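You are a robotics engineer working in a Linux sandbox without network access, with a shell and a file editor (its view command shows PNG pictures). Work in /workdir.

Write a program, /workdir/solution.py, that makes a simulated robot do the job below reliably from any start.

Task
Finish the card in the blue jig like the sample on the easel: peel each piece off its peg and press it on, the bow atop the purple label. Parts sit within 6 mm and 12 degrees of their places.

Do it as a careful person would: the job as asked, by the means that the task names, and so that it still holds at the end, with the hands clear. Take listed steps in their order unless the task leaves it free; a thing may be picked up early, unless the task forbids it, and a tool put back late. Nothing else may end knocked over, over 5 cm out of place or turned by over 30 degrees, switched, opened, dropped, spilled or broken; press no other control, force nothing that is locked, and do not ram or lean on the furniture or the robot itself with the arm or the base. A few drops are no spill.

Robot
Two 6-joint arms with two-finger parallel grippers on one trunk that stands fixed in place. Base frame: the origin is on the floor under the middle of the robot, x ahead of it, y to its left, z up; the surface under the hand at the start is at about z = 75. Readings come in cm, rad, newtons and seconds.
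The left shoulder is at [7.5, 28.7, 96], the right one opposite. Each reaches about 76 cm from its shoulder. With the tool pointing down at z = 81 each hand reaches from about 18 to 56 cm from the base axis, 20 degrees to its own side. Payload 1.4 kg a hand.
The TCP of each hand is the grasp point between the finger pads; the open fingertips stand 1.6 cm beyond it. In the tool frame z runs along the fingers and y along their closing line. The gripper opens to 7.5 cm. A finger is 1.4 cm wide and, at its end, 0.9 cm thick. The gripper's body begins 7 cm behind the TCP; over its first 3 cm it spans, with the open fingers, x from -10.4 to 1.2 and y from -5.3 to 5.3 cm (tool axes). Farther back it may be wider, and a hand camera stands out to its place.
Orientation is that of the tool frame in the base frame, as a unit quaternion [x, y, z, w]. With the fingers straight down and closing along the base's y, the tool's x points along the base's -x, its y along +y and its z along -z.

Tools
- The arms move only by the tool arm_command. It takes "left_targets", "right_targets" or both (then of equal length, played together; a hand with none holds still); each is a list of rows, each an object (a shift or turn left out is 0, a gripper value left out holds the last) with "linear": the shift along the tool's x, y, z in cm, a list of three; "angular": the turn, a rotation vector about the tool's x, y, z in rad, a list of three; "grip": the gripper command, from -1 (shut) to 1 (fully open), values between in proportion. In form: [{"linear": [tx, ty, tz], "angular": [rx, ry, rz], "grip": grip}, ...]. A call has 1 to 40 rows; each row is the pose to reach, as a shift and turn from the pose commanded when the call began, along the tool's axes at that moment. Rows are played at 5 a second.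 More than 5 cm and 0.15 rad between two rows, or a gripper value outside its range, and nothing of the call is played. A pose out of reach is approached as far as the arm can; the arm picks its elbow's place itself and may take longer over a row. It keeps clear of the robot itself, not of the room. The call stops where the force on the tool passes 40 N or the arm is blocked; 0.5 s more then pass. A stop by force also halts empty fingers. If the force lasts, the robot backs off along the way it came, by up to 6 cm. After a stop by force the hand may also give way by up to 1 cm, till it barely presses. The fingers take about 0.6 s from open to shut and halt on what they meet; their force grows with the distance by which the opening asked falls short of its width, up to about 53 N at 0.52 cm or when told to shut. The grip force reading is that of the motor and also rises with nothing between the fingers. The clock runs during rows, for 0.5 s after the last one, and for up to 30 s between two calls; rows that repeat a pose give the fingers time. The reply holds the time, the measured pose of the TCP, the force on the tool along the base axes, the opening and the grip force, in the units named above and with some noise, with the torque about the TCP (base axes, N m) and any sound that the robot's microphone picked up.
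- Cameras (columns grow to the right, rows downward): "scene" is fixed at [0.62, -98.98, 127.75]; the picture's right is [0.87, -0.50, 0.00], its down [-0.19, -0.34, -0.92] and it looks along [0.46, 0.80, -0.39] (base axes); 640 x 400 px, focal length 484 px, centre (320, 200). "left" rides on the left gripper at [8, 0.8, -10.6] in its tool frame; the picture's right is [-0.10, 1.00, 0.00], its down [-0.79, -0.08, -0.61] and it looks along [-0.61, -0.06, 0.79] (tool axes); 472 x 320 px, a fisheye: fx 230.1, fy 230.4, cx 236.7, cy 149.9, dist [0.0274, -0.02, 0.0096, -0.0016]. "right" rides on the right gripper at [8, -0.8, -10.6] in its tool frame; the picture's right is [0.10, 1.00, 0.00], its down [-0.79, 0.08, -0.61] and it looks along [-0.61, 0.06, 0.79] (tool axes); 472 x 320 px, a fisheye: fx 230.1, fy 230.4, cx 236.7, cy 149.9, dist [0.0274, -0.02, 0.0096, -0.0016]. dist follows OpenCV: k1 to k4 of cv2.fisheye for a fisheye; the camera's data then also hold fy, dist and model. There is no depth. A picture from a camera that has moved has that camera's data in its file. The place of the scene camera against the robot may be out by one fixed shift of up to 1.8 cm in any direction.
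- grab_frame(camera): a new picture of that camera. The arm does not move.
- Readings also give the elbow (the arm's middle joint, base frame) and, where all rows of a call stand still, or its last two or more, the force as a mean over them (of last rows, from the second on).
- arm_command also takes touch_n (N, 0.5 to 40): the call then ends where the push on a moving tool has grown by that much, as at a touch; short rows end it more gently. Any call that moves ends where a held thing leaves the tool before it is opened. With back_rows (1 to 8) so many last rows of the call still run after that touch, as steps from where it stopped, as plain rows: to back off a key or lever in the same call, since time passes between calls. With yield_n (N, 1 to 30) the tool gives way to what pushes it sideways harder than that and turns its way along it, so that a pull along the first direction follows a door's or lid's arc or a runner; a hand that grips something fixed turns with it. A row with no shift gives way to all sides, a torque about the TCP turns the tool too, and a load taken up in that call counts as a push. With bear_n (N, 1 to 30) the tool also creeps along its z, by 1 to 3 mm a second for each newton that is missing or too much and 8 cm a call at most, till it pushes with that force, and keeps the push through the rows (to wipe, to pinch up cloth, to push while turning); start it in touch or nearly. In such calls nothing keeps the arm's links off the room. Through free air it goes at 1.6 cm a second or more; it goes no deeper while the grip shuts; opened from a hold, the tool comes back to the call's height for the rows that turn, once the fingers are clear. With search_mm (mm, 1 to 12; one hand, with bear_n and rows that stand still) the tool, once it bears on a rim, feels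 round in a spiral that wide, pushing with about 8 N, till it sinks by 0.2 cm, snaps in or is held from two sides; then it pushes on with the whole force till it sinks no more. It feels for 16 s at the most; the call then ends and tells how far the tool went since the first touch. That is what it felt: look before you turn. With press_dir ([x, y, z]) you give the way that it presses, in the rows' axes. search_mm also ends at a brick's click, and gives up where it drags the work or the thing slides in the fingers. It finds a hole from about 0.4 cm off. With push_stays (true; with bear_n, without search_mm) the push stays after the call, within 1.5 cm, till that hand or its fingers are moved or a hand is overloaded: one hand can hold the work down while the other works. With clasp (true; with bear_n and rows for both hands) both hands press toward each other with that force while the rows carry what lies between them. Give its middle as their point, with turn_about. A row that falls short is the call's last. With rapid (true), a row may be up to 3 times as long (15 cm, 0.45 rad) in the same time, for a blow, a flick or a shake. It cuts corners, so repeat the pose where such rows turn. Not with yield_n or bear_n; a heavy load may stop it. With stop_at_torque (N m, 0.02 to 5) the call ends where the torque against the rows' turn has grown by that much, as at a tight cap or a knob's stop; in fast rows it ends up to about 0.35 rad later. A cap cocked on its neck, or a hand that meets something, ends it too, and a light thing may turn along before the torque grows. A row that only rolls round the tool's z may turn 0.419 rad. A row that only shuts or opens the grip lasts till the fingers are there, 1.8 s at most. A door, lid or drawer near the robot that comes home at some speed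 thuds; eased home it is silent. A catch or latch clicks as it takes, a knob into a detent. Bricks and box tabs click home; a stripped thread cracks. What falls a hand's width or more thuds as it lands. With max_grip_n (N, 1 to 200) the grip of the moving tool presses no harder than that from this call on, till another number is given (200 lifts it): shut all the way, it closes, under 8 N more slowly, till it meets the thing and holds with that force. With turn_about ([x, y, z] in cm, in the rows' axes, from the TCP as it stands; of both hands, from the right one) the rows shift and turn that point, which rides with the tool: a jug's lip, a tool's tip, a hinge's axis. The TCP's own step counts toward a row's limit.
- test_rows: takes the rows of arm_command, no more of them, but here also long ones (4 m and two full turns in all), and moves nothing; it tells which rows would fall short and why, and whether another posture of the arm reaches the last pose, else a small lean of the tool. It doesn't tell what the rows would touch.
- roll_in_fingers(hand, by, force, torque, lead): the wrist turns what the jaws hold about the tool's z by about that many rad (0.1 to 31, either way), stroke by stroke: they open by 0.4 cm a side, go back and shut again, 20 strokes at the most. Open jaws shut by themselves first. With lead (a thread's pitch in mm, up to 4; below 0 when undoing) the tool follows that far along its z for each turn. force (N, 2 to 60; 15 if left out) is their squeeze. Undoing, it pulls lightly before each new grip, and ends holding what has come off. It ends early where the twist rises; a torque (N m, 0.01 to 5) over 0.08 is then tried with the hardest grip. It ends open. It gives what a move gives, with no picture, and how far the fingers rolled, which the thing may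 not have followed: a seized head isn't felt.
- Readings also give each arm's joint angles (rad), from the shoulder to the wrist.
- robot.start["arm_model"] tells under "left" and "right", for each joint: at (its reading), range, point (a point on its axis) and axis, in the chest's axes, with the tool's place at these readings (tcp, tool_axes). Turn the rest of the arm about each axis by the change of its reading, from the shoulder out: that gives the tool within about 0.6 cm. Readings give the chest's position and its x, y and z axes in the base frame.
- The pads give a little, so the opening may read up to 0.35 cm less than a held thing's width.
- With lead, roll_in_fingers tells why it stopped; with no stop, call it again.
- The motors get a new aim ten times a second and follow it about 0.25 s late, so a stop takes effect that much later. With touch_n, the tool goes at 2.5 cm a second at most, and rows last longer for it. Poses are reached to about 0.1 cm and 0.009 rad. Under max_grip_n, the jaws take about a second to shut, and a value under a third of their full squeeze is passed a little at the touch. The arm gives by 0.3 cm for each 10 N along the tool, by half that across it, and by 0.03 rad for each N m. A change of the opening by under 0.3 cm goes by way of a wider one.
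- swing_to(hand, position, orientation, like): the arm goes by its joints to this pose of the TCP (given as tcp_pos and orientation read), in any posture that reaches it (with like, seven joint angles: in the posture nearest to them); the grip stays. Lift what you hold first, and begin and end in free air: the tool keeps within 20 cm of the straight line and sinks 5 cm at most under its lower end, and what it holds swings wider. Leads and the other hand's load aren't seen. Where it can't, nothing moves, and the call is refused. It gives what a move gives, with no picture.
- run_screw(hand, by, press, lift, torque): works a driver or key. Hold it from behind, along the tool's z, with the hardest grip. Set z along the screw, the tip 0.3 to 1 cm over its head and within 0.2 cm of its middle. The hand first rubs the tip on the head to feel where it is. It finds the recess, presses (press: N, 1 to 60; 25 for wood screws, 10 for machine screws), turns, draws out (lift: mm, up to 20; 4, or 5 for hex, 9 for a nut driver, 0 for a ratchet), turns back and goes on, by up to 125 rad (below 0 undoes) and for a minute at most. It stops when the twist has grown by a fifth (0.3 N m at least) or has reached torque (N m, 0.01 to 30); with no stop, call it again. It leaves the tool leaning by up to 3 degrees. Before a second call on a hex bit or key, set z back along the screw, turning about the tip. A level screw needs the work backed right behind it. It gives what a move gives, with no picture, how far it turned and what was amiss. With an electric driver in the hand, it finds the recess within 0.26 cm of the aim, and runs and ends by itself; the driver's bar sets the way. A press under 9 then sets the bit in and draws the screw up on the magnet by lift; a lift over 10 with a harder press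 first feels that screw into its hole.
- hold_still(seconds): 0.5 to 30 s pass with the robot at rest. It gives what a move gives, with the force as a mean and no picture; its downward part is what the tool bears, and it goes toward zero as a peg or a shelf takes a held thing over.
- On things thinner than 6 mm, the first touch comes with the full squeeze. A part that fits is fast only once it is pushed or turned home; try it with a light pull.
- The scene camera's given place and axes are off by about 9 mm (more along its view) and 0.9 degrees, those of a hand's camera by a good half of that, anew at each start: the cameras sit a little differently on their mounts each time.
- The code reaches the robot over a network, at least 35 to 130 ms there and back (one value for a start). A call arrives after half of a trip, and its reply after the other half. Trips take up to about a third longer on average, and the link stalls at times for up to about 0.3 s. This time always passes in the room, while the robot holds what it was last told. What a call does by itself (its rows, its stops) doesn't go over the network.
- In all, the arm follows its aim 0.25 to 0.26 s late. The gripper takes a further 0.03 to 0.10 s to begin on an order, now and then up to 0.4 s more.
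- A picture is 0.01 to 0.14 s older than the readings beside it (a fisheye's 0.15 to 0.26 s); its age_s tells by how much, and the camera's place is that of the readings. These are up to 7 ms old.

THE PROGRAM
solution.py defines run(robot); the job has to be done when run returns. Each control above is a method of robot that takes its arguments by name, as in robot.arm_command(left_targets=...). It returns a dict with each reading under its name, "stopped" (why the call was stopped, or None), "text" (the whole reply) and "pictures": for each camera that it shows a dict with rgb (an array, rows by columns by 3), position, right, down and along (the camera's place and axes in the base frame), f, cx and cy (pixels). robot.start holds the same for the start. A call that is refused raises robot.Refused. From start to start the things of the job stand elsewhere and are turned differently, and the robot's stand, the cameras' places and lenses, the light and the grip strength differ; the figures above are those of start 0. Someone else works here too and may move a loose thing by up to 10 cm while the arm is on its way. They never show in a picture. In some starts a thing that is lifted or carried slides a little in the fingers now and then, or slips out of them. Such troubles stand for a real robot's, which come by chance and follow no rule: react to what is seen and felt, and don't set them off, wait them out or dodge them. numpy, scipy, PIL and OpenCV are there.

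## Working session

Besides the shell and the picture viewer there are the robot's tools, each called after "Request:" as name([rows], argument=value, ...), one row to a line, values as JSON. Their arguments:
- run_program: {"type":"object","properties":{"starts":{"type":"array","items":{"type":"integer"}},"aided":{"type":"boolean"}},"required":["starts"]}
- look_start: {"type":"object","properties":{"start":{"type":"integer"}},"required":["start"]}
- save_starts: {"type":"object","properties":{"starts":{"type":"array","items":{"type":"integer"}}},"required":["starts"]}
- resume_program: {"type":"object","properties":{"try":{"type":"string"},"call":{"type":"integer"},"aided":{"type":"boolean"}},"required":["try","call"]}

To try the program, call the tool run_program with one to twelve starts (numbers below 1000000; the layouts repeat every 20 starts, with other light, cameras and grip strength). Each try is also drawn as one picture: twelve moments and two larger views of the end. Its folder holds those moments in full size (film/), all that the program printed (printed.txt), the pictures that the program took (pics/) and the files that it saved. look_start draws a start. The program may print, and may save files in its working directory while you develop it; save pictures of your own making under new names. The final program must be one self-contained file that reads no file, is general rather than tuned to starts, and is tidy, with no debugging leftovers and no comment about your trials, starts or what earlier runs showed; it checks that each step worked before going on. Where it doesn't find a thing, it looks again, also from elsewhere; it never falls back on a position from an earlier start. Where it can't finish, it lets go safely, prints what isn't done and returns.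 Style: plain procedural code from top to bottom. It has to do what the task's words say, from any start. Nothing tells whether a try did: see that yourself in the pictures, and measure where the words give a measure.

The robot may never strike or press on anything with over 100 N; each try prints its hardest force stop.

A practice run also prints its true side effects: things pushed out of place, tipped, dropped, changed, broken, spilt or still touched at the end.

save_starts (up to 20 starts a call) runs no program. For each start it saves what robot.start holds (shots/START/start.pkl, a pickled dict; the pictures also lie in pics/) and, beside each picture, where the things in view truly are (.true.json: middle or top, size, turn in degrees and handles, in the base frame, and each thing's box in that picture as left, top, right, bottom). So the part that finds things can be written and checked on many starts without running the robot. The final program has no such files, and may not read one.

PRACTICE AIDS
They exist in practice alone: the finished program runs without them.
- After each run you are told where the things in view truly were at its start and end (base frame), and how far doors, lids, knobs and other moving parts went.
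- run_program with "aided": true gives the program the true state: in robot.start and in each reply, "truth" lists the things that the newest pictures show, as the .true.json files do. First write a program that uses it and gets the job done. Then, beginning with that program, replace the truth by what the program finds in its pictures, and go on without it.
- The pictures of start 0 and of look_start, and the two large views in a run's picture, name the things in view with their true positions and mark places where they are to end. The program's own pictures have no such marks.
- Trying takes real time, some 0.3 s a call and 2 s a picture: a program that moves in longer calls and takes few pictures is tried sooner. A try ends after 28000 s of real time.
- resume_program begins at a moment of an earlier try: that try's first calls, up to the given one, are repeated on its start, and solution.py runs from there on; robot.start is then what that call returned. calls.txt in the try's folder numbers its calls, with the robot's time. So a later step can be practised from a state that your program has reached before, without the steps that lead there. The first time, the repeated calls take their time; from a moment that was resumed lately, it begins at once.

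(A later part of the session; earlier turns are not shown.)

```bash
cd /workdir; cat src/80_act.py
```

```text
# ---------------------------------------------------------------- taking, laying and pressing

def lift(w, hand, height, step=0.6):
    return glide(w, hand, above(w, hand, tips(w, hand), height), step)


def back_off(w, hand):
    """Rise clear of the work and open the hand."""
    w["load"].pop(hand, None)
    lift(w, hand, 3.2)
    set_gap(w, hand, FULL_GAP)


def touch_down(w, hand, goal, beyond=0.0):
    """Sink to a pose, or that far beyond it, until the tool bears on something. Gives how far above the pose it rests."""
    for attempt in range(6):
        stopped = glide(w, hand, raised(goal, -0.1 - min(beyond, 0.15 * attempt)), 0.2)
        height, push = tips(w, hand)[2, 3] - goal[2, 3], bearing(w, hand)
        if stopped or height < 0.02 - beyond or push > (3.5 if height < 0.15 else 8):
            break
    return height


def ease_off(w, hand):
    """Take the arm's weight off whatever the tool bears on."""
    for _ in range(3):
        if bearing(w, hand) > 2.5:
            lift(w, hand, 0.03 * bearing(w, hand))


def hover_over(w, hand, piece, grasp):
    """Come down over a piece in stages, aiming anew at each. Gives the grasp's pose, or None if the piece is not there."""
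    goal = grasp["pose"]
    if not travel(w, hand, above(w, hand, goal, 3.2)):
        return None
    set_gap(w, hand, grasp["opening"])
    for height in (1.5, 0.8):
        view = look(w, hand)
        T, shown, match = fit_piece(w, [view], piece, piece["pose"], LEVEL)
        if match[0] > 0.75 and shown[0] > 0.5 and np.linalg.norm(T[:3, 3] - piece["pose"][:3, 3]) < 0.6:
            goal, piece["pose"] = T @ inv(piece["pose"]) @ goal, T
        elif in_sight(w, view["camera"][:3, 3], piece["pose"][:3, 3], 1.5):
            return None
        glide(w, hand, above(w, hand, goal, height), 0.6)
    return goal if settle(w, hand, above(w, hand, goal, 0.7)) else None


def load_points(piece, held):
    return carry(held, piece["outline"] * [[[1]], [[0.5]]] - piece["face"] * UP).reshape(-1, 3)


def in_hand(w, hand, piece, held):
    """The held piece in the tool's axes, as the hand's camera sees it; None if it is gone."""
    view = look(w, hand)
    if not holds(w, hand):
        return None
    T, shown, match = fit_piece(w, [view], piece, view["tips"] @ held, (0.03, 0.03, 0.3, 0.6, 0.6, 0.03), (0.5, 0.25, 0.12))
    if piece["name"] == "label":
        T = upright([view], piece, T)
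    if match[0] > 0.7:
        held = inv(view["tips"]) @ T
    w["load"][hand] = load_points(piece, held)
    return held


def twist_loose(w, hand, piece):
    """Turn a piece that was pressed on to and fro, so that it comes off without the card."""
    start = tips(w, hand)
    for angle in (0.12, -0.12, 0.0):
        glide(w, hand, piece["pose"] @ flat(0, 0, 0, angle) @ inv(piece["pose"]) @ start)
    piece["stuck"] = False


def pick(w, piece, grasp):
    """Grip a piece and lift it. Gives its pose in the tool's axes, or None."""
    hand = grasp["hand"]
    take_turn(w, hand)
    goal = hover_over(w, hand, piece, grasp)
    if goal is not None and touch_down(w, hand, goal, 0.5 * grasp["grounded"]) < 0.3:
        ease_off(w, hand)
        if not set_gap(w, hand, 0, GRIP_N) and 0.5 * grasp["width"] < gap(w, hand) < grasp["width"] + 0.5:
            held = inv(tips(w, hand)) @ piece["pose"]
            w["load"][hand] = load_points(piece, held)
            if piece["stuck"]:
                twist_loose(w, hand, piece)
            lift(w, hand, 2.2, 0.4)
            held = in_hand(w, hand, piece, held)
            if held is not None:
                return held
        elif gap(w, hand) > 0.6:
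            set_gap(w, hand, gap(w, hand) + 0.8)
    piece["failed"].append((hand, grasp["pose"]))
    back_off(w, hand)
    return None


def put_down(w, hand, piece, held, way):
    """Carry the piece to a place, set it down there and let go. False if it could not be brought there."""
    place = raised(way["place"], way["fall"])
    if not travel(w, hand, above(w, hand, place @ inv(held), 2.0)):
        return False
    for height in (1.0, 0.55):
        held = in_hand(w, hand, piece, held)
        if held is None:
            return False
        glide(w, hand, above(w, hand, place @ inv(held), height), 0.5)
    if not settle(w, hand, above(w, hand, place @ inv(held), 0.5)):
        return False
    touch_down(w, hand, raised(place @ inv(held), 0.12))
    ease_off(w, hand)
    set_gap(w, hand, gap(w, hand) + 0.8)
    piece["pose"] = raised(tips(w, hand) @ held, -way["fall"])
    return True


def move_piece(w, piece, ready):
    """Take a piece to its goal if it is ready for it and in reach, or else to a waiting place."""
    grasp = choose_grasp(w, piece, ready)
    tight = grasp is None or float(grasp["cost"]) > 18
    if tight and piece["hemmed"]:
        piece["failed"].clear()
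        draw_out(w, piece)
    piece["hemmed"] = tight and not piece["hemmed"]
    if tight:
        return
    held, hand = pick(w, piece, grasp), grasp["hand"]
    if held is None:
        return
    origin, piece["pose"] = piece["pose"], None
    redraw(w)
    heights = widened(obstacles(w), 0.15)
    option = (hand, held[None], np.array([gap(w, hand) + 0.1]), np.zeros(1))
    ways = [best_delivery(w, piece, [option], heights, ready), {"place": origin, "fall": 0.0}]
    if not any(way and holds(w, hand) and put_down(w, hand, piece, held, way) for way in ways) and holds(w, hand):
        touch_down(w, hand, raised(tips(w, hand), 0.3 - headroom(w, tips(w, hand), hand)))
        set_gap(w, hand, gap(w, hand) + 0.8)
    if piece["pose"] is None:
        T = tips(w, hand) @ held
        piece["pose"] = flat(T[0, 3], T[1, 3], height_at(heights, T[:3, 3]) + piece["face"], heading(T))
    back_off(w, hand)
    redraw(w)


def misplacement(piece):
    """How far a piece is from its goal: cm and degrees."""
    miss = difference(piece["pose"], piece["goal"])
    return np.linalg.norm(miss[3:]), np.degrees(np.linalg.norm(miss[:2 if piece["name"] == "moon" else 3]))


def lay_fingertips(w, piece, spots, leans):
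    """Set the shut fingertips on a piece, at the best of some spots on it. Gives the hand that bears on it, or None."""
    index, yaw, lean = (a.ravel() for a in np.meshgrid(np.arange(len(spots)), np.radians(np.arange(0, 360, 15)), leans))
    R, top = pointing_down(yaw, lean), carry(piece["pose"], spots + (piece["thick"] - piece["face"]) * UP)
    poses = pose(R, top[index] - 0.6 * np.clip(lean / 0.2, -1, 1)[:, None] * R[:, :, 0])
    cost = 6 * np.abs(lean) + 2 * np.linalg.norm(spots[index], axis=1) + 20 * rise(widened(w["fixed"], 0.15), poses, [0.1])
    costs = {hand: cost + effort(w, hand, poses) + 2 * (hand not in w["at_work"]) for hand in HANDS}
    hand = min(HANDS, key=lambda hand: costs[hand].min())
    goal = poses[costs[hand].argmin()]
    if costs[hand].min() > 20:
        return None
    take_turn(w, hand)
    if not travel(w, hand, above(w, hand, goal, 2.5)):
        return None
    look(w, hand)
    set_gap(w, hand, 0.1, 10)
    glide(w, hand, above(w, hand, goal, 1.0), 0.6)
    if settle(w, hand, above(w, hand, goal, 0.6)) and touch_down(w, hand, goal, 0.5) < 0.35:
        return hand
    back_off(w, hand)
    return None


def straight_down(w, hand):
    return (tips(w, hand)[:3, :3].T @ -UP).tolist()


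def press(w, piece):
    """Press a piece on with the shut fingertips. True if they bore on it."""
    hand = lay_fingertips(w, piece, np.zeros((1, 3)), LEANS[1:-1])
    if hand is None:
        return False
    piece["stuck"] = True
    stopped = command(w, hand, [{}] * 20, bear_n=PRESS_N, press_dir=straight_down(w, hand))
    bore = not stopped and bearing(w, hand) > 8 and abs(tips(w, hand)[2, 3] - piece["pose"][2, 3] - piece["thick"] + piece["face"]) < 0.6
    back_off(w, hand)
    return bore


def draw_out(w, piece):
    """Slide a piece under the shut fingertips toward open ground, from a spot that is too tight for a grasp."""
    rim = along_rim(piece["outline"], 1.2)
    hand = lay_fingertips(w, piece, np.concatenate([0 * rim[:1], 0.35 * rim, 0.7 * rim]), np.radians(np.arange(-24, 25, 8)))
    if hand:
        way = np.r_[OPEN_GROUND - piece["pose"][:2, 3], 0]
        path = pose(np.eye(3), np.outer(np.arange(0, 3.1, 0.25), way / np.linalg.norm(way))) @ tips(w, hand)
        free = (rise(obstacles(w, piece), path, [0.1]) < 0.1) & (effort(w, hand, path) < np.inf)
        glide(w, hand, path[np.argmin(np.r_[free[1:], False])], 0.25, bear_n=3, press_dir=straight_down(w, hand))
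        back_off(w, hand)


def overlap(piece, at, margin, other):
    """The corners of the area that the other piece shares with the piece, laid at a pose and widened by a margin."""
    rim = carry(at, piece["outline"])[:, None, :2] + oval(0, 0, margin, margin)
    outline = carry(other["pose"], other["outline"])[:, :2]
    area, corners = cv2.intersectConvexConvex(cv2.convexHull(np.float32(rim).reshape(-1, 2)), np.float32(outline))
    return corners[:, 0] if area > 0.1 else None


def lies_on(upper, lower):
    shared = overlap(lower, lower["pose"], 0.0, upper)
    if shared is None:
        return False
    tops = [T[2, 3] - (shared.mean(0) - T[:2, 3]) @ T[:2, 2] / T[2, 2] for T in (upper["pose"], lower["pose"])]
    return tops[0] > tops[1] + 0.15


def next_piece(w):
    """The piece to work on, and whether its goal is ready for it."""
    pieces = w["pieces"]
    loose = [p for p in pieces.values() if not p["pressed"] and p["pose"] is not None and p["tries"] < TRIES]
    due = [p for p in loose if all(pieces[name]["pressed"] for name in p["base"])]
    if not due:
        return None, False
    piece = due[0]
    for step in range(len(loose)):
        others = [p for p in loose if p is not piece]
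        on_goal = [p for p in others if overlap(piece, piece["goal"], 1.2, p) is not None and misplacement(piece)[0] > 0.5]
        beside = [p for p in others if overlap(piece, piece["pose"], 3.0, p) is not None and not p["hemmed"]]
        blocking = [p for p in others if lies_on(p, piece)] + on_goal * (step == 0) + beside * piece["hemmed"]
        if not blocking:
            break
        piece = blocking[0]
    return piece, any(p is piece for p in due) and not on_goal


def lay_pieces(w):
    """Bring the pieces to their places and press them on, as long as there is one to work on."""
    vain_searches = 0
    while True:
        if any(piece["pose"] is None for piece in w["pieces"].values()) and vain_searches < 2:
            vain_searches += not search(w)
        piece, ready = next_piece(w)
        if piece is None:
            return
        piece["tries"] += 1
        if measure(w, piece):
            distance, angle = misplacement(piece)
            slack = 1 if piece["tries"] < 6 else 1.4
            if ready and distance < 0.3 * slack and angle < 6 * slack:
                piece["pressed"] = press(w, piece)
            else:
                move_piece(w, piece, ready)


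def check_card(w):
    """Look the pressed pieces over again; those out of place are to be done anew. True if all are in place."""
    views = []
    for _ in range(2):
        views += filter(None, [look_at(w, np.array([0, 0.5, 1.2]), 21, views)])
    for piece in w["pieces"].values():
        if piece["pressed"] and views:
            T, shown, match = fit_piece(w, views, piece, piece["pose"], LEVEL)
            piece["pose"] = upright(views, piece, T)
            distance, angle = misplacement(piece)
            piece["pressed"] = distance < 0.5 and angle < 10 and all(w["pieces"][name]["pressed"] for name in piece["base"])
            if match.max() < 0.6:
                lose(piece)
    return all(piece["pressed"] for piece in w["pieces"].values())


def finish_card(w):
    """Lay the pieces, and go once more over those that the fingers have since worked beside."""
    for _ in range(4):
        lay_pieces(w)
        if check_card(w):
            for name in ("bat", "banner", "pumpkin"):
                press(w, w["pieces"][name])
            if check_card(w):
                return


def run(robot):
    w = new_world(robot)
    if find_station(w):
        draw_maps(w)
        find_easel(w)
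        finish_card(w)
        for hand in sorted(w["at_work"]):
            park(w, hand)
    left = [name for name, piece in w["pieces"].items() if not piece["pressed"]]
    print("Not done: " + ", ".join(left) if left else "All six pieces are pressed on in their places.")
```

```bash
cd /workdir; cat src/30_camera.py src/40_map.py
```

```text
# ---------------------------------------------------------------- the hand cameras

def project(view, camera, points):
    """Pixels of points, by the fisheye model."""
    X = (points - camera[:3, 3]) @ camera[:3, :3]
    radius = np.hypot(X[..., 0], X[..., 1]) + 1e-9
    angle = np.arctan2(radius, X[..., 2])
    scale = angle * np.polyval([*view["dist"][::-1], 1], angle ** 2) / radius
    return np.stack([view["cx"] + view["f"] * scale * X[..., 0], view["cy"] + view["fy"] * scale * X[..., 1]], -1)


def sample(image, pixels):
    return cv2.remap(image, pixels.astype(np.float32), None, cv2.INTER_LINEAR)


def as_view(w, hand, reply):
    picture = reply["pictures"][hand]
    return dict(picture, hand=hand, q=joints(w, hand), gap=gap(w, hand), image=picture["rgb"].astype(np.float32))


def snap(w, hand):
    return as_view(w, hand, w["robot"].grab_frame(camera=hand))


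def free_pixels(view, mount):
    """1 where the picture shows the room, 0 on the gripper and outside the lens."""
    rows, columns = np.indices(view["image"].shape[:2])
    free = (np.hypot(columns - view["cx"], rows - view["cy"]) < 240).astype(np.float32)
    for side in (-1, 1):
        for part in FINGER_PARTS:
            outline = project(view, mount, (np.array(part) + [0, view["gap"] / 2, 0]) * [1, side, 1])
            cv2.fillConvexPoly(free, cv2.convexHull(outline.round().astype(np.int32)), 0)
    free[int(project(view, mount, np.array(BODY_EDGE))[1]):] = 0
    return cv2.erode(free, np.ones((3, 3)), borderValue=0)


def table_pixels(w, view):
    """1 where the picture shows the table, 0 on the gripper, the slab and the floor."""
    rows, columns = np.indices(view["free"].shape)
    x, y = (columns - view["cx"]) / view["f"], (rows - view["cy"]) / view["fy"]
    radius = np.hypot(x, y) + 1e-9
    angle = radius / np.polyval([*view["dist"][::-1], 1], radius ** 2)
    rays = np.dstack([x * np.sin(angle) / radius, y * np.sin(angle) / radius, np.cos(angle)]) @ view["camera"][:3, :3].T
    eye = view["camera"][:3, 3]
    points = eye - rays * eye[2] / np.minimum(rays[..., 2:], -0.01)
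    return view["free"] * (points[..., 1] > TABLE_EDGE) * in_sight(w, eye, points)


def edge_profiles(view, camera, points, along, reach):
    """Pixel lines across the model's edges, in half-pixel steps, with their directions."""
    pixels = project(view, camera, points)
    tangent = project(view, camera, points + 0.02 * along) - pixels
    normal = tangent[:, ::-1] * [-1, 1] / np.linalg.norm(tangent, axis=1)[:, None]
    steps = np.arange(-reach - 3, reach + 3.1, 0.5)
    return pixels[:, None] + steps[:, None] * normal[:, None], normal, np.exp(-0.5 * (steps[6:-6] / reach) ** 2)


def edge_pixels(image, lines, normal, best):
    """The place of the colour step, to a fraction of a pixel, in the best window of each line."""
    window = lines[np.arange(len(lines))[:, None], best[:, None] + np.arange(13)]
    colours = sample(image, window)
    rise = colours[:, -1:] - colours[:, :1]
    share = ((colours - colours[:, :1]) * rise).sum(-1) / ((rise ** 2).sum(-1) + 1e-6)
    return window[:, 0] + 0.5 * (12.5 - np.clip(share, 0, 1).sum(1))[:, None] * normal


def fit_edges(view, prior, spread, reaches, find_edges):
    """The camera pose near the prior that lays a model on its edges, and how many of them then agree."""
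    x, agree = np.zeros(6), 0
    for reach in reaches:
        points, pixels, normal = find_edges(nudge(prior, x), reach)

        def miss(x):
            return ((project(view, nudge(prior, x), points) - pixels) * normal).sum(1)

        x = least_squares(lambda x: np.r_[soft(miss(x), reach / 5), x / np.repeat(spread, 3)], x, max_nfev=8).x
        agree = int((np.abs(miss(x)) < 0.8).sum())
    return nudge(prior, x), agree


def calibrate_mount(w, hand, views):
    """The camera's true pose on the hand, from the dark fingers' outline against the brightest background."""
    view = views[0]
    read = pose(np.array([view["right"], view["down"], view["along"]]).T, view["position"])
    prior = inv(read_tips(w, hand, view["q"])[0]) @ read
    prior[:3, :3] = turn(rotation_vector(np.array(CAMERA_AXES[hand]).T))
    image = np.max([v["image"] for v in views], 0)
    grey = image.mean(2) * 200 / np.percentile(image.mean(2), 85)
    points, along = [], []
    for side in (-1, 1):
        corners = (np.array(FINGER_OUTLINE) + [0, view["gap"] / 2, 0]) * [1, side, 1]
        for a, b in zip(corners, corners[1:]):
            count = int(np.clip(6 * np.linalg.norm(b - a), 2, 11))
            points += [a + (b - a) * (i + 0.5) / count for i in range(count)]
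            along += [side * (a - b)] * count
    points, along = np.array(points), np.array(along)

    def find_edges(camera, reach):
        lines, normal, near = edge_profiles(view, camera, points, along, reach)
        g = sample(grey, lines)
        score = (g[:, 8:-4] - g[:, 4:-8]) * (g[:, :-12] < 105) * (g[:, 12:] > g[:, :-12] + 45) * near
        good = score.max(1) > 10
        return points[good], edge_pixels(image, lines, normal, score.argmax(1))[good], normal[good]

    w["mount"][hand], agree = fit_edges(view, prior, (0.004, 0.2), (18, 12, 7, 4, 3), find_edges)
    return agree > 0.5 * len(points)


def tint(colour):
    """Two hue values and, weighted less, the brightness."""
    log = np.log(np.asarray(colour, np.float32) + 15)
    return np.stack([log[..., 0] - log[..., 1], log[..., 2] - log[..., 1], 0.3 * log.mean(-1)], -1)


def station_edges():
    """Points along the edges of plates and peg tops: x, y, top, foot, outward x and y, colours in and out."""
    edges = []
    for inner, outer, bounds, top, foot in PLATES:
        corners = box(*bounds)
        for a, b in zip(corners, np.roll(corners, -1, 0)):
            length = np.linalg.norm(b - a)
            edges += [[*(a + (b - a) * s / length), top, foot, *((b - a)[::-1] * [1, -1] / length),
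                       *COLOURS[inner], *COLOURS[outer]] for s in np.arange(0.3, length - 0.2, 0.5)]
    edges += [[*(peg + PEG_RADIUS * out), PEG_TOP, PEG_TOP, *out, *COLOURS["white"], *COLOURS["wood"]]
              for peg in PEGS for out in oval(0, 0, 1, 1)[::4]]
    return np.array(edges)


def locate_camera(w, view, prior, spread, reaches):
    """The camera's pose in the card's frame, from the station's edges."""
    tints, edges = tint(cv2.GaussianBlur(view["image"], (0, 0), 0.7)), w["edges"]
    inner, outer = (tint(np.minimum(view["gain"] * edges[:, None, i:i + 3], 255)) for i in (6, 9))
    change, outward = outer - inner, np.c_[edges[:, 4:6], np.zeros(len(edges))]

    def find_edges(camera, reach):
        points = edges[:, :3].copy()
        facing = ((camera[:3, 3] - points) * outward).sum(1) > 0
        points[facing, 2] = edges[facing, 3]
        lines, normal, near = edge_profiles(view, camera, points, np.cross(UP, outward), reach)
        t, free = sample(tints, lines), sample(view["free"], lines) > 0.99
        jump = t[:, 12:] - t[:, :-12]
        alike = (jump * change).sum(-1) > 0.75 * np.linalg.norm(jump, axis=-1) * np.linalg.norm(change, axis=-1)
        level = (t * change).sum(-1) / ((change ** 2).sum(-1) + 1e-4)
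        inside = np.exp(-((t[:, :-12] - inner) ** 2).sum(-1) / 0.18)
        score = (level[:, 8:-4] - level[:, 4:-8]) * alike * inside * free[:, 12:] * free[:, :-12] * near
        good = score.max(1) > 0.1
        return points[good], edge_pixels(view["image"], lines, normal, score.argmax(1))[good], normal[good]

    return fit_edges(view, prior, spread, reaches, find_edges)


def picture_gain(view, camera):
    """Brightness and colour cast of a picture, from the jig, the board and the mat."""
    points = lattice(np.arange(-12, 34.5, 0.4), np.arange(-11, 12.5, 0.4), 0.5)
    pixels = project(view, camera, points)
    colours, open_ = sample(view["image"], pixels), sample(view["free"], pixels) > 0.99
    ratios = [np.ones((20, 3))]
    for name, _, (x0, x1, y0, y1), _, _ in PLATES[1:]:
        within = (x0 < points[..., 0]) & (points[..., 0] < x1) & (y0 < points[..., 1]) & (points[..., 1] < y1)
        alike = np.linalg.norm((tint(colours) - tint(COLOURS[name]))[..., :2], axis=-1) < 0.15
        ratios.append(colours[open_ & within & alike] / COLOURS[name])
    ratios = np.concatenate(ratios)
    return np.median(ratios / ratios.mean(1)[:, None], 0) * np.percentile(ratios.mean(1), 60)


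def place_view(w, view):
    """Find where a picture was taken from, and learn from it how the arm's readings err."""
    hand, mount = view["hand"], w["mount"][view["hand"]]
    prior = true_tips(w, hand, view["q"])[0]
    view["free"] = free_pixels(view, mount)
    view["gain"] = picture_gain(view, prior @ mount)
    edges = w["edges"][:, :3]
    shown = (sample(view["free"], project(view, prior @ mount, edges[None]))[0] > 0.99)
    enough = max(25, 0.4 * (shown & in_sight(w, (prior @ mount)[:3, 3], edges)).sum())
    camera, view["agree"] = locate_camera(w, view, prior @ mount, (0.012, 0.2), (12, 7, 4, 3))
    if view["agree"] < enough or not w["fit"][hand]["views"]:
        guesses = [nudge(prior, np.array([a, b, 0, 0, 0, 0])) for a in (-0.06, 0, 0.06) for b in (-0.06, 0, 0.06)]
        camera, view["agree"] = max((locate_camera(w, view, g @ mount, (0.05, 1.0), (24, 16, 10, 6, 4, 3))
                                     for g in guesses), key=lambda found: found[1])
        enough = max(enough, 100)
    view["located"], view["enough"] = view["agree"] >= enough, enough
    if view["located"]:
        learn_tips(w, hand, view["q"], camera @ inv(mount))
    view["tips"] = true_tips(w, hand, view["q"])[0]
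    view["camera"] = view["tips"] @ mount
    return view


def look(w, hand):
    rest(w, hand)
    return place_view(w, snap(w, hand))


def guess_station(w, view):
    """Roughly where the jig and the board lie (base frame), by their colours, and how well they match."""
    mount, cell = w["mount"][view["hand"]], 0.5
    ground = lattice(np.arange(-30, 110, cell), np.arange(-80, 80, cell), TABLE_Z)
    pixels = project(view, read_tips(w, view["hand"], view["q"])[0] @ mount, ground)
    tints, free = tint(sample(view["image"], pixels)), sample(free_pixels(view, mount), pixels)
    masks = {p[0]: np.exp(-((tints - tint(COLOURS[p[0]])) ** 2).sum(-1) / 0.04) * free for p in PLATES}
    best = (0.0, None)
    for yaw in np.radians(np.arange(-180, 180, 6)):
        plan = np.full((145, 145), -1, np.int16)
        for index in reversed(range(len(PLATES))):
            corners = box(*PLATES[index][2]) @ spin(yaw)[:2, :2].T
            cv2.fillConvexPoly(plan, (corners / cell + 72).round().astype(np.int32), index)
        score = sum(cv2.matchTemplate(masks[p[0]], np.float32(plan == i), cv2.TM_CCORR) / np.sqrt((plan == i).sum())
                    for i, p in enumerate(PLATES))
        _, value, _, (column, row) = cv2.minMaxLoc(score)
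        if value > best[0]:
            best = (value, flat(*ground[row + 72, column + 72], yaw))
    return best


# ---------------------------------------------------------------- what is in the way

def paint(heights, outline, level):
    """Raise the height map to a level within an outline."""
    corners = ((outline[:, :2] - MAP_ORIGIN) / CELL).round().astype(np.int32)
    inside = cv2.fillPoly(np.zeros(MAP_SHAPE, np.uint8), [corners], 1) > 0
    heights[inside] = np.maximum(heights[inside], level)


def height_at(heights, points):
    cells = np.clip((points[..., :2] - MAP_ORIGIN) / CELL + 0.5, 0, np.array(MAP_SHAPE[::-1]) - 1).astype(int)
    return heights[cells[..., 1], cells[..., 0]]


def draw_maps(w):
    """Heights of what a piece can lie on (ground), and of all that the hand must keep off (fixed)."""
    w["ground"] = np.zeros(MAP_SHAPE, np.float32)
    for _, _, bounds, top, _ in PLATES:
        paint(w["ground"], box(*bounds), top)
    for x, y in PEGS:
        paint(w["ground"], oval(x, y, PEG_RADIUS, PEG_RADIUS), PEG_TOP)
    w["fixed"] = w["ground"].copy()
    for bounds, top in KEEP_OUT + [EASEL_ROOM] * (w["easel"] is None):
        paint(w["fixed"], box(*bounds), top)
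    for y in np.arange(-EASEL_Y, EASEL_Y, 0.4) if w["easel"] is not None else []:
        face = SAMPLE_MIDDLE[2] + (y - SAMPLE_MIDDLE[1]) * np.tan(SAMPLE_SLOPE)
        outline = np.c_[box(-EASEL_X, EASEL_X, y, EASEL_Y), np.zeros(4)]
        paint(w["fixed"], carry(w["easel"], outline), min(face + 2.5, EASEL_TOP))
    redraw(w)


def widened(heights, margin):
    size = 2 * round(margin / CELL) + 1
    return cv2.dilate(heights, cv2.getStructuringElement(cv2.MORPH_ELLIPSE, (size, size)))


def obstacles(w, but=None):
    """Heights of the station and of the pieces that lie about, but for one."""
    heights = w["fixed"].copy()
    for piece in w["pieces"].values():
        if piece is not but and piece["pose"] is not None:
            outline = carry(piece["pose"], piece["outline"])
            paint(heights, outline, outline[:, 2].max() + piece["thick"] - piece["face"])
    return heights


def redraw(w):
    w["wide"] = widened(obstacles(w), 0.8)


def body_points():
    """Points round the gripper's body, the wrist and the camera."""
    rims = [((-10.4, 1.2, -5.3, 5.3), (8.6, 11.6)), ((-9, 1.2, -4, 4), (15, 20)), ((1.2, 9.7, -2.2, 2.2), (10.6, 15))]
    return np.concatenate([np.c_[rim, np.full(len(rim), -up)] for bounds, levels in rims for up in levels
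                           for rim in [along_rim(box(*bounds), 1.6)]])


def finger_points(opening):
    """Points of both fingers' skins, the tips' first, for one opening or an array of openings."""
    levels = [lattice(np.linspace(back, front, count), np.linspace(0, thick, rows), -up).reshape(-1, 3)
              for up, back, front, thick, count, rows in FINGER_LEVELS]
    points = np.concatenate(levels)[:, None] + np.multiply.outer(opening, [0, 0.5, 0])[..., None, None, :]
    return (points * [[1, 1, 1], [1, -1, 1]]).reshape(np.shape(opening) + (-1, 3))


def clearance(heights, poses, points):
    """How far each point of the hand is above the height map, at each pose."""
    placed = carry(poses, points)
    return placed[..., 2] - height_at(heights, placed)


def headroom(w, poses, hand):
    """The least height of the hand, and of what it holds, above anything within a margin."""
    points = [body_points(), finger_points(gap(w, hand)), w["load"].get(hand, np.zeros((0, 3)))]
    return clearance(w["wide"], poses, np.concatenate(points)).min(-1)


def slab_push(w, hand, q, spare=0.0):
    """How far ahead the hand must go from these joint angles to keep off the slab (below 0: it is clear)."""
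    shell = [np.c_[box(*bounds), np.full(4, -up)] for bounds, levels in SHELL for up in levels]
    points = carry(read_tips(w, hand, q)[0], np.concatenate([finger_points(5.0), *shell]))
    apart = np.maximum(points[..., 2] - SLAB_TOP, SLAB_BOTTOM - points[..., 2]).clip(0)
    reach = (SLAB_SPARE + spare) ** 2 - apart ** 2
    return np.where(reach > 0, SLAB_FRONT + np.sqrt(np.abs(reach)) - points[..., 0], -9).max(-1)


def off_slab(w, hand, path, spare=0.0):
    """The poses, moved ahead as far as the slab asks."""
    push = maximum_filter1d(slab_push(w, hand, joints_for(w, hand, path)[0], spare).clip(0), 3)
    return pose(np.eye(3), push[:, None] * w["station"][0, :3]) @ path


def above(w, hand, goal, height):
    return off_slab(w, hand, raised(goal, height)[None])[0]


def effort(w, hand, poses):
    """How awkward the poses are for an arm; inf where it cannot take them."""
    q, room = joints_for(w, hand, poses)
    push, across = slab_push(w, hand, q), -HANDS[hand] * (w["station"] @ poses)[..., 1, 3]
    cost = 10 * np.maximum(0, 0.2 - room) + 1.5 * np.maximum(0, push + 1) + 0.2 * np.maximum(0, across - 8)
    cost += 3 * np.maximum(0, 1.0 - q[..., 3]) + 0.15 * np.abs(q[..., 6])
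    return np.where((room < 0) | (push > 0) | (clearance(w["wide"], poses, body_points()).min(-1) < 0.4), np.inf, cost)


def in_sight(w, eyes, points, spare=0.5):
    """Whether the robot's slab leaves the lines from eyes to points free."""
    eyes, points = (p @ w["station"][:3, :3].T + w["station"][:3, 3] for p in (eyes, points))
    share = np.clip((eyes[..., 2] - SLAB_TOP) / (eyes[..., 2] - points[..., 2]), 0, 1)
    return eyes[..., 0] + share * (points[..., 0] - eyes[..., 0]) > SLAB_FRONT + spare


def blindness(w, hand, poses):
    """A cost for poses from which the camera sees too little of the station to tell where it is."""
    X = carry(inv(poses @ w["mount"][hand]), w["edges"][::4, :3])
    shown = (np.abs(X[..., 0]) < 1.2 * X[..., 2]) & (np.abs(X[..., 1] + 0.1 * X[..., 2]) < 0.6 * X[..., 2])
    return 3 * np.maximum(0, 1 - shown.sum(-1) / 30)
```

```bash
cd /workdir; cat src/45_pieces.py src/50_survey.py
```

```text
# ---------------------------------------------------------------- the pieces
# A piece's frame lies in the middle of its printed face, with x to its right and y to its top.

def mirrored(half):
    return np.array(half + [(-x, y) for x, y in half[::-1]], float)


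BAT = mirrored([(0.15, 0.78), (0.42, 1.25), (0.45, 0.41), (0.76, 0.5), (1.28, 1.22), (1.93, 0.74), (2.21, -0.39),
                (1.79, -0.2), (1.42, -0.78), (1.01, -0.5), (0.64, -1.05), (0.41, -0.92), (0.2, -1.22)])
BOW = mirrored([(0.3, 0.58), (1.5, 0.95), (1.65, 0.95), (1.65, -0.07), (0.7, -0.05), (1.52, -0.52), (1.17, -0.6),
                (1.1, -0.96), (0.35, -0.1)])
BANNER = mirrored([(2.45, 0.79), (2.15, 0), (2.45, -0.79)])

# In the order of work: coloured parts, white border, thickness, height of the face, and place (x, y, on what).
PIECES = {
    "bat": ({"navy": BAT}, 0.17, 0.4, 0.4, (2.04, -1.89, [])),
    "banner": ({"orange": BANNER}, 0.03, 0.4, 0.4, (2.04, -4.84, [])),
    "pumpkin": ({"orange": oval(0, -1.58, 1.72, 1.14), "lilac": oval(-0.09, 0.29, 1.27, 0.84),
                 "green": oval(0, 1.62, 0.87, 0.64)}, 0.18, 0.4, 0.4, (-2.66, -3.16, [])),
    "moon": ({"yellow": oval(0, 0, 2.93, 2.93)}, 0.02, 0.4, 0.4, (0.16, 3.19, [])),
    "label": ({"purple": oval(0, 0, 1.78, 1.78)}, 0.02, 0.4, 0.4, (0.56, 2.9, ["moon"])),
    "bow": ({"dark": BOW}, 0.05, 0.8, 0.28, (0.56, 3.83, ["moon", "label"]))}
ROUND = ("moon", "label")

# Where the others can be gripped: the turn of the closing line from the piece's y (degrees), and the offset across it.
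GRIPS = {"pumpkin": [(90, -1.4), (0, 0)], "banner": [(0, 0), (0, -1.2), (0, 1.2), (90, 0)],
         "bat": [(90, -0.1), (0, 0)], "bow": [(90, 0.2), (0, 0)]}

# Lettering that tells which way up a piece lies: top left corner, cell size (below 0 for dark ink), and ink.
LETTERING = {
    "label": ((-1.0, 0.2), 0.08, [
        "                          ",
        "   ...            .+      ",
        "  .+++           .#+.     ",
        " .++++.          +#+      ",
        " .+++..... .  ...##+.     ",
        " .+#++###+++++#+####++..  ",
        ".+..+##################+. ",
        ".#+.+##++######+##++###+. ",
        " ++.+#+......+.......##.  ",
        " ....++             .++   ",
        "     ..             ...   ",
        "                          ",
        "              ...         ",
        "              +#.         ",
        "         .   .##.         ",
        "        ...  +#+   .      ",
        "  .....++.++.###..++++.   ",
        " .++++#+#++#####++#####.  ",
        " .+##+++#+#############.  ",
        " .+++...++++++...++.+++   ",
        "                          "]),
    "banner": ((-1.8, 0.24), -0.06, [
        "                           ..             ...                ",
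        " ... .... .++. .+.  ..   .++++......+....++##+.+++..++...+.  ",
        " .++.+++..+##+.+++ .++. .+#++#++++++##++++###++###+.+##++#+  ",
        " .#####+.+###+.+#+ .++...#+..+#+########++###++###..+#####+  ",
        " .######++####++#+ .++..+#+..+#++#######+++#+.+##+..+#####+  ",
        " .##++##+#####++#+..+#+.+#+++++.+#######+.+#++++#++.+#####+  ",
        " .++..+++#+++#++##+++#++.+##+++..+#+++#+..+#+..+#+..++.+##+  ",
        "  ... ..........++++.+.. ..++.   .......  .++.........  .+.  ",
        "                 ..                                          "])}


def touched(rim, angle, offset):
    """Where the two fingers meet a rim, along a closing line."""
    local = rim @ spin(np.radians(angle))
    span = local[np.abs(local[:, 0] - offset) < 0.7, 1]
    return np.array([span.min(), span.max()]) if len(span) else np.full(2, np.nan)


def grips_of(name, outline, makeshift):
    """Frames with y along a closing line, and for each the piece's width there and a cost."""
    rim, grips = along_rim(outline, 0.05), []
    ways = [(angle, 0, 0) for angle in range(0, 180, 15)] if name in ROUND else \
        [(angle + skew, offset, abs(skew) / 8 + abs(offset) / 3) for angle, offset in GRIPS[name] for skew in (0, -14, 14)]
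    for angle, offset in product(range(0, 180, 5), np.arange(-1.2, 1.3, 0.4)) if makeshift else []:
        low, high = (touched(rim, angle, offset + 0.45) - touched(rim, angle, offset - 0.45)) / 0.9
        if abs(high - low) < 0.25 and abs(high + low) < 1.2:
            ways.append((angle, offset, 1 + 8 * abs(high - low) + 2 * abs(high + low) + 2 * abs(offset)))
    for angle, offset, cost in ways:
        span = touched(rim, angle, offset)
        grips += [(flat(0, 0, 0, np.radians(angle)) @ flat(offset, span.mean(), 0, half), np.ptp(span), cost)
                  for half in (0, np.pi)]
    return [np.array(column) for column in zip(*grips)]


def new_piece(name):
    parts, border, thick, face, (x, y, base) = PIECES[name]
    grid = lattice(*2 * [np.linspace(-3.6, 3.6, 73)])
    depth = {colour: np.array([[cv2.pointPolygonTest(np.float32(outline), (p[0], p[1]), True) for p in row]
                               for row in grid], np.float32) for colour, outline in parts.items()}
    corners = np.concatenate([*parts.values(), [(0.1, 2.75), (1.6, -0.28)] if name == "pumpkin" else [(0, 0)]])
    hull = cv2.convexHull(np.float32(corners[:, None] + oval(0, 0, border, border)).reshape(-1, 2))
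    hull = cv2.approxPolyDP(hull, 0.02, True)[:, 0]
    outline = np.c_[hull, np.zeros(len(hull))]
    goal = flat(x, y, PLATES[0][3] + sum(PIECES[below][2] for below in base) + face)
    return {"name": name, "grid": grid, "depth": depth, "outline": outline, "thick": thick, "face": face, "base": base,
            "goal": goal, "pose": None, "last": None, "pressed": False, "stuck": False,
            "hemmed": False, "tries": 0, "failed": []}


def colour_maps(w, view):
    """For each colour, how surely each pixel shows it; under "table", which pixels count."""
    if "maps" not in view:
        tints = tint(cv2.GaussianBlur(view["image"], (0, 0), 0.5))
        odds = np.array([np.exp(-((tints - tint(np.minimum(view["gain"] * rgb, 255))) ** 2).sum(-1) / 0.02)
                         for rgb in COLOURS.values()])
        maps = dict(zip(COLOURS, odds / (odds.sum(0) + 1e-3)))
        view["maps"] = dict(maps, dark=maps["black"] + maps["card"], navy=maps["navy"] + 0.7 * maps["black"],
                            table=np.float32(table_pixels(w, view)))
    return view["maps"]


def spot(w, view, piece, middle, reach):
    """The best match of a piece in the view, in a level area round a middle: score (up to 1) and pose."""
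    maps = colour_maps(w, view)
    points = lattice(*(np.arange(m - r - 3.6, m + r + 3.7, 0.2) for m, r in zip(middle, reach)), middle[2])
    pixels = project(view, view["camera"], points)
    shown = sample(maps["table"], pixels)
    planes = {colour: sample(maps[colour], pixels) for colour in piece["depth"]}
    places = points[18:-18, 18:-18]
    allowed = height_at(w["fixed"], places) == height_at(w["ground"], places)
    for other in w["pieces"].values():
        if other is not piece and other["pose"] is not None and other["name"] == "pumpkin":
            allowed &= np.linalg.norm((places - carry(other["pose"], np.array([[0, -1.2, 0]])))[..., :2], axis=-1) > 1.8
    best = (-1.0, None)
    for yaw in [0] if piece["name"] in ROUND else np.arange(0, 360, 12):
        score, turning = 0, cv2.getRotationMatrix2D((36, 36), -yaw, 1)
        for colour, depth in piece["depth"].items():
            depth = cv2.warpAffine(depth, turning, (73, 73), borderValue=-1)[::2, ::2]
            inside, ring = np.float32(depth > 0), np.float32((depth < -0.1) & (depth > -0.7))
            score += cv2.matchTemplate(planes[colour] * shown, inside / inside.sum(), cv2.TM_CCORR)
            score -= cv2.matchTemplate(planes[colour] * (0.8 + 0.7 * shown), ring / ring.sum(), cv2.TM_CCORR)
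        _, value, _, (column, row) = cv2.minMaxLoc(score * allowed / len(planes))
        if value > best[0]:
            best = (value, flat(*places[row, column], np.radians(yaw)))
    return best


def fit_piece(w, views, piece, prior, spread, blurs=(0.3, 0.12)):
    """The pose that lays a piece on its colours in all the views; spread is the prior's, in the piece's axes.

    Also gives, for each view, the share of the piece's rim that is in sight and how well that part matches."""
    x, spread = np.zeros(7), np.array(spread) * [1, 1, 0.01 if piece["name"] in ROUND else 1, 1, 1, 1]
    for blur in blurs:
        terms, step = [], 1 + (blur > 0.2)
        for view in views:
            maps = colour_maps(w, view)
            sigma = 0.8 * blur * view["f"] / np.linalg.norm(view["camera"][:3, 3] - prior[:3, 3])
            table = cv2.GaussianBlur(maps["table"], (0, 0), sigma)
            for colour, depth in piece["depth"].items():
                rim = np.abs(depth[::step, ::step]) < 2 * blur + 0.1
                points = piece["grid"][::step, ::step][rim]
                seen = cv2.GaussianBlur(maps[colour] * maps["table"], (0, 0), sigma) / (table + 1e-3)
                pixels = project(view, view["camera"], carry(prior @ nudge(np.eye(4), x[:6]), points)[None])
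                terms.append((view, seen, points, depth[::step, ::step][rim], sample(table, pixels)[0] > 0.7))

        def misses(x):
            T = prior @ nudge(np.eye(4), x[:6])
            return [shown * (map_coordinates(seen, project(view, view["camera"], carry(T, points)).T[::-1], order=1)
                             - ndtr((depth + x[6]) / blur)) for view, seen, points, depth, shown in terms]

        x = least_squares(lambda x: np.r_[0.25 * soft(np.concatenate(misses(x)), 0.3), x / [*spread, 0.05]], x,
                          max_nfev=12).x
    sums = np.array([(len(term[4]), term[4].sum(), (miss ** 2).sum()) for term, miss in zip(terms, misses(x))])
    total, shown, wrong = sums.reshape(len(views), -1, 3).sum(1).T
    return prior @ nudge(np.eye(4), x[:6]), shown / total, 1 - (wrong + 1) / (0.4 * shown + 1)


def lettering_match(view, piece, poses):
    """How well the lettering matches the view (-1 to 1) at each of the poses, allowing for small shifts."""
    (left, top), cell, rows = LETTERING[piece["name"]]
    ink = np.float32([[np.sign(cell) * " .+#".index(c) for c in row] for row in rows])
    points = lattice(left + abs(cell) * np.arange(-2, ink.shape[1] + 2), top - abs(cell) * np.arange(-2, len(ink) + 2))
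    green = np.ascontiguousarray(view["image"][..., 1])
    patches = [sample(green, project(view, view["camera"], points @ T[:3, :3].T + T[:3, 3])) for T in poses]
    return np.array([cv2.matchTemplate(patch, ink, cv2.TM_CCOEFF_NORMED).max() for patch in patches])

# ---------------------------------------------------------------- looking round

def park(w, hand):
    travel(w, hand, inv(w["station"]) @ pose(pointing_down(0.0), [32, 38 * HANDS[hand], TABLE_Z + 22]))
    w["at_work"].discard(hand)


def take_turn(w, hand):
    """Clear the other hand away before this one works."""
    for other in w["at_work"] - {hand}:
        park(w, other)
    w["at_work"].add(hand)


def look_at(w, point, distance, earlier=(), way=-UP):
    """Look at a point from the best viewpoint of either hand, well aside from earlier views. Gives the view or None."""
    yaw, lean, ahead = (a.ravel() for a in np.meshgrid(np.radians(np.arange(0, 360, 15)), LEANS, [0.26, 0.45]))
    R = pointing_down(yaw, lean)
    sight = (R @ np.c_[-np.sin(ahead), 0 * ahead, np.cos(ahead)][..., None])[..., 0]
    eye, options = point - distance * sight, []
    cost = 3 * np.maximum(0, np.arccos(sight @ way) - 0.35) + 3 * ahead + 6 * ~in_sight(w, eye, point - [0, 1.5, 0])
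    lines = point - np.multiply.outer(np.arange(2, distance), sight)
    cost += 20 * ~in_sight(w, eye, point) + 4 * (lines[..., 2] < height_at(w["wide"], lines)).any(0)
    for view in earlier:
        line = point - view["camera"][:3, 3]
        cost += 10 * np.maximum(0, 0.6 - np.arccos(np.clip(sight @ line / np.linalg.norm(line), -1, 1)))
    for hand in HANDS:
        poses = pose(R, eye - R @ w["mount"][hand][:3, 3])
        turning = np.arccos(np.clip(R[:, :, 1] @ tips(w, hand)[:3, 1], -1, 1))
        total = cost + effort(w, hand, poses) + blindness(w, hand, poses) + 0.25 * turning + 1.5 * (hand not in w["at_work"])
        total[headroom(w, poses, hand) < 1.2] = np.inf
        options.append((total.min(), hand, poses[total.argmin()]))
    total, hand, goal = min(options, key=lambda option: option[0])
    if total == np.inf:
        return None
    take_turn(w, hand)
    travel(w, hand, goal)
    return look(w, hand)


def fitted_station(w, views):
    """The card's frame in the base frame, such that the fingertips were where the motors read them."""
    read = np.array([read_tips(w, v["hand"], v["q"])[0][:3, 3] for v in views])
    seen = np.array([v["tips"][:3, 3] for v in views])
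    a, b = ((p - p.mean(0)) @ [1, 1j, 0] for p in (read, seen))
    yaw = np.angle((a * b.conj()).sum() + np.exp(1j * heading(w["station"])))
    return flat(*(read.mean(0) - spin(yaw) @ seen.mean(0) - SAG * UP), yaw)


def find_station(w):
    """Calibrate both cameras and find the card's frame. Gives the pictures taken, or None."""
    views = [as_view(w, hand, w["start"]) for hand in HANDS]
    for stops in FIRST_LOOKS:
        for hand, side in HANDS.items():
            for x, y, yaw in stops:
                glide(w, hand, pose(pointing_down(side * yaw), [x, side * y, TABLE_Z + 21]), 4.0)
                rest(w, hand)
                views.append(snap(w, hand))
        if not all([calibrate_mount(w, hand, [v for v in views if v["hand"] == hand]) for hand in HANDS]):
            continue
        guesses = [guess_station(w, view) for view in views]
        order = np.argsort([-guess[0] for guess in guesses])
        w["station"], first = guesses[order[0]][1], views[order[0]]
        if place_view(w, first)["agree"] >= 200:
            for _ in range(2):
                w["station"] = fitted_station(w, [v for v in views if v.get("agree", 0) >= 100])
                w["fit"] = {hand: blank_fit() for hand in HANDS}
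                for index in order:
                    place_view(w, views[index])
            if all(w["fit"][hand]["views"] for hand in HANDS):
                return views
        w["station"], w["fit"] = np.eye(4), {hand: blank_fit() for hand in HANDS}
    return None


def easel_match(w, views, easels):
    """For each pose of the easel, how well the views show the sample on it (up to 1)."""
    rim = along_rim(box(*PLATES[0][2]), 1.0)
    marks = [("yellow", 0.4, oval(*PIECES["moon"][4][:2], 2.6, 2.6)[::4], 0.4),
             ("orange", 0.4, oval(*PIECES["banner"][4][:2], 1.8, 0.5)[::4], 0.2),
             ("dark", 0.0, 0.88 * rim, 0.4), ("dark", 0.0, 1.08 * rim, -0.4)]
    face, score = easels @ pose(turn([SAMPLE_SLOPE, 0, 0]), SAMPLE_MIDDLE), 0
    for colour, height, points, weight in marks:
        points, seen, shown = carry(face, np.c_[points, np.full(len(points), height)]), 0, 2
        for view in views:
            pixels = project(view, view["camera"], points)
            seen += sample(cv2.GaussianBlur(colour_maps(w, view)[colour], (0, 0), 2) * view["free"], pixels).sum(1)
            shown += sample(view["free"], pixels).sum(1)
        score += weight * seen / shown
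    return score


def find_easel(w):
    """Find where the easel stands, so that the hands can work beside it."""
    views, best = [], np.array([-17.0, 3.0, -0.1])
    for way in [(0, 0.45, -0.89), (0.2, 0.3, -0.93), (-0.3, 0.5, -0.81), (0, 0.1, -0.99)]:
        views += filter(None, [look_at(w, np.array([*best[:2], 7.0]), 24, way=np.array(way))])
        found = np.array([-18.0, 5.0, -0.1])
        for step, counts in [(1.0, (8, 14, 10)), (0.25, (4, 4, 4))]:
            offsets = np.stack(np.meshgrid(*(np.arange(-n, n + 1) for n in counts)), -1).reshape(-1, 3)
            x, y, yaw = (found + step * offsets * [1, 1, 0.08]).T
            match = easel_match(w, views, flat(x, y, 0, yaw))
            found = np.c_[x, y, yaw][np.argmax(match)]
        if np.max(match) > 0.2 and np.linalg.norm(found - best) < 1.0:
            w["easel"] = flat(found[0], found[1], 0, found[2])
            break
        best = found
    draw_maps(w)


def new_world(robot):
    return {"robot": robot, "start": robot.start, "reading": robot.start, "station": np.eye(4), "mount": {},
            "edges": station_edges(), "fit": {hand: blank_fit() for hand in HANDS},
            "easel": None, "load": {}, "at_work": set(HANDS), "searched": {}, "pieces": {name: new_piece(name) for name in PIECES}}
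```

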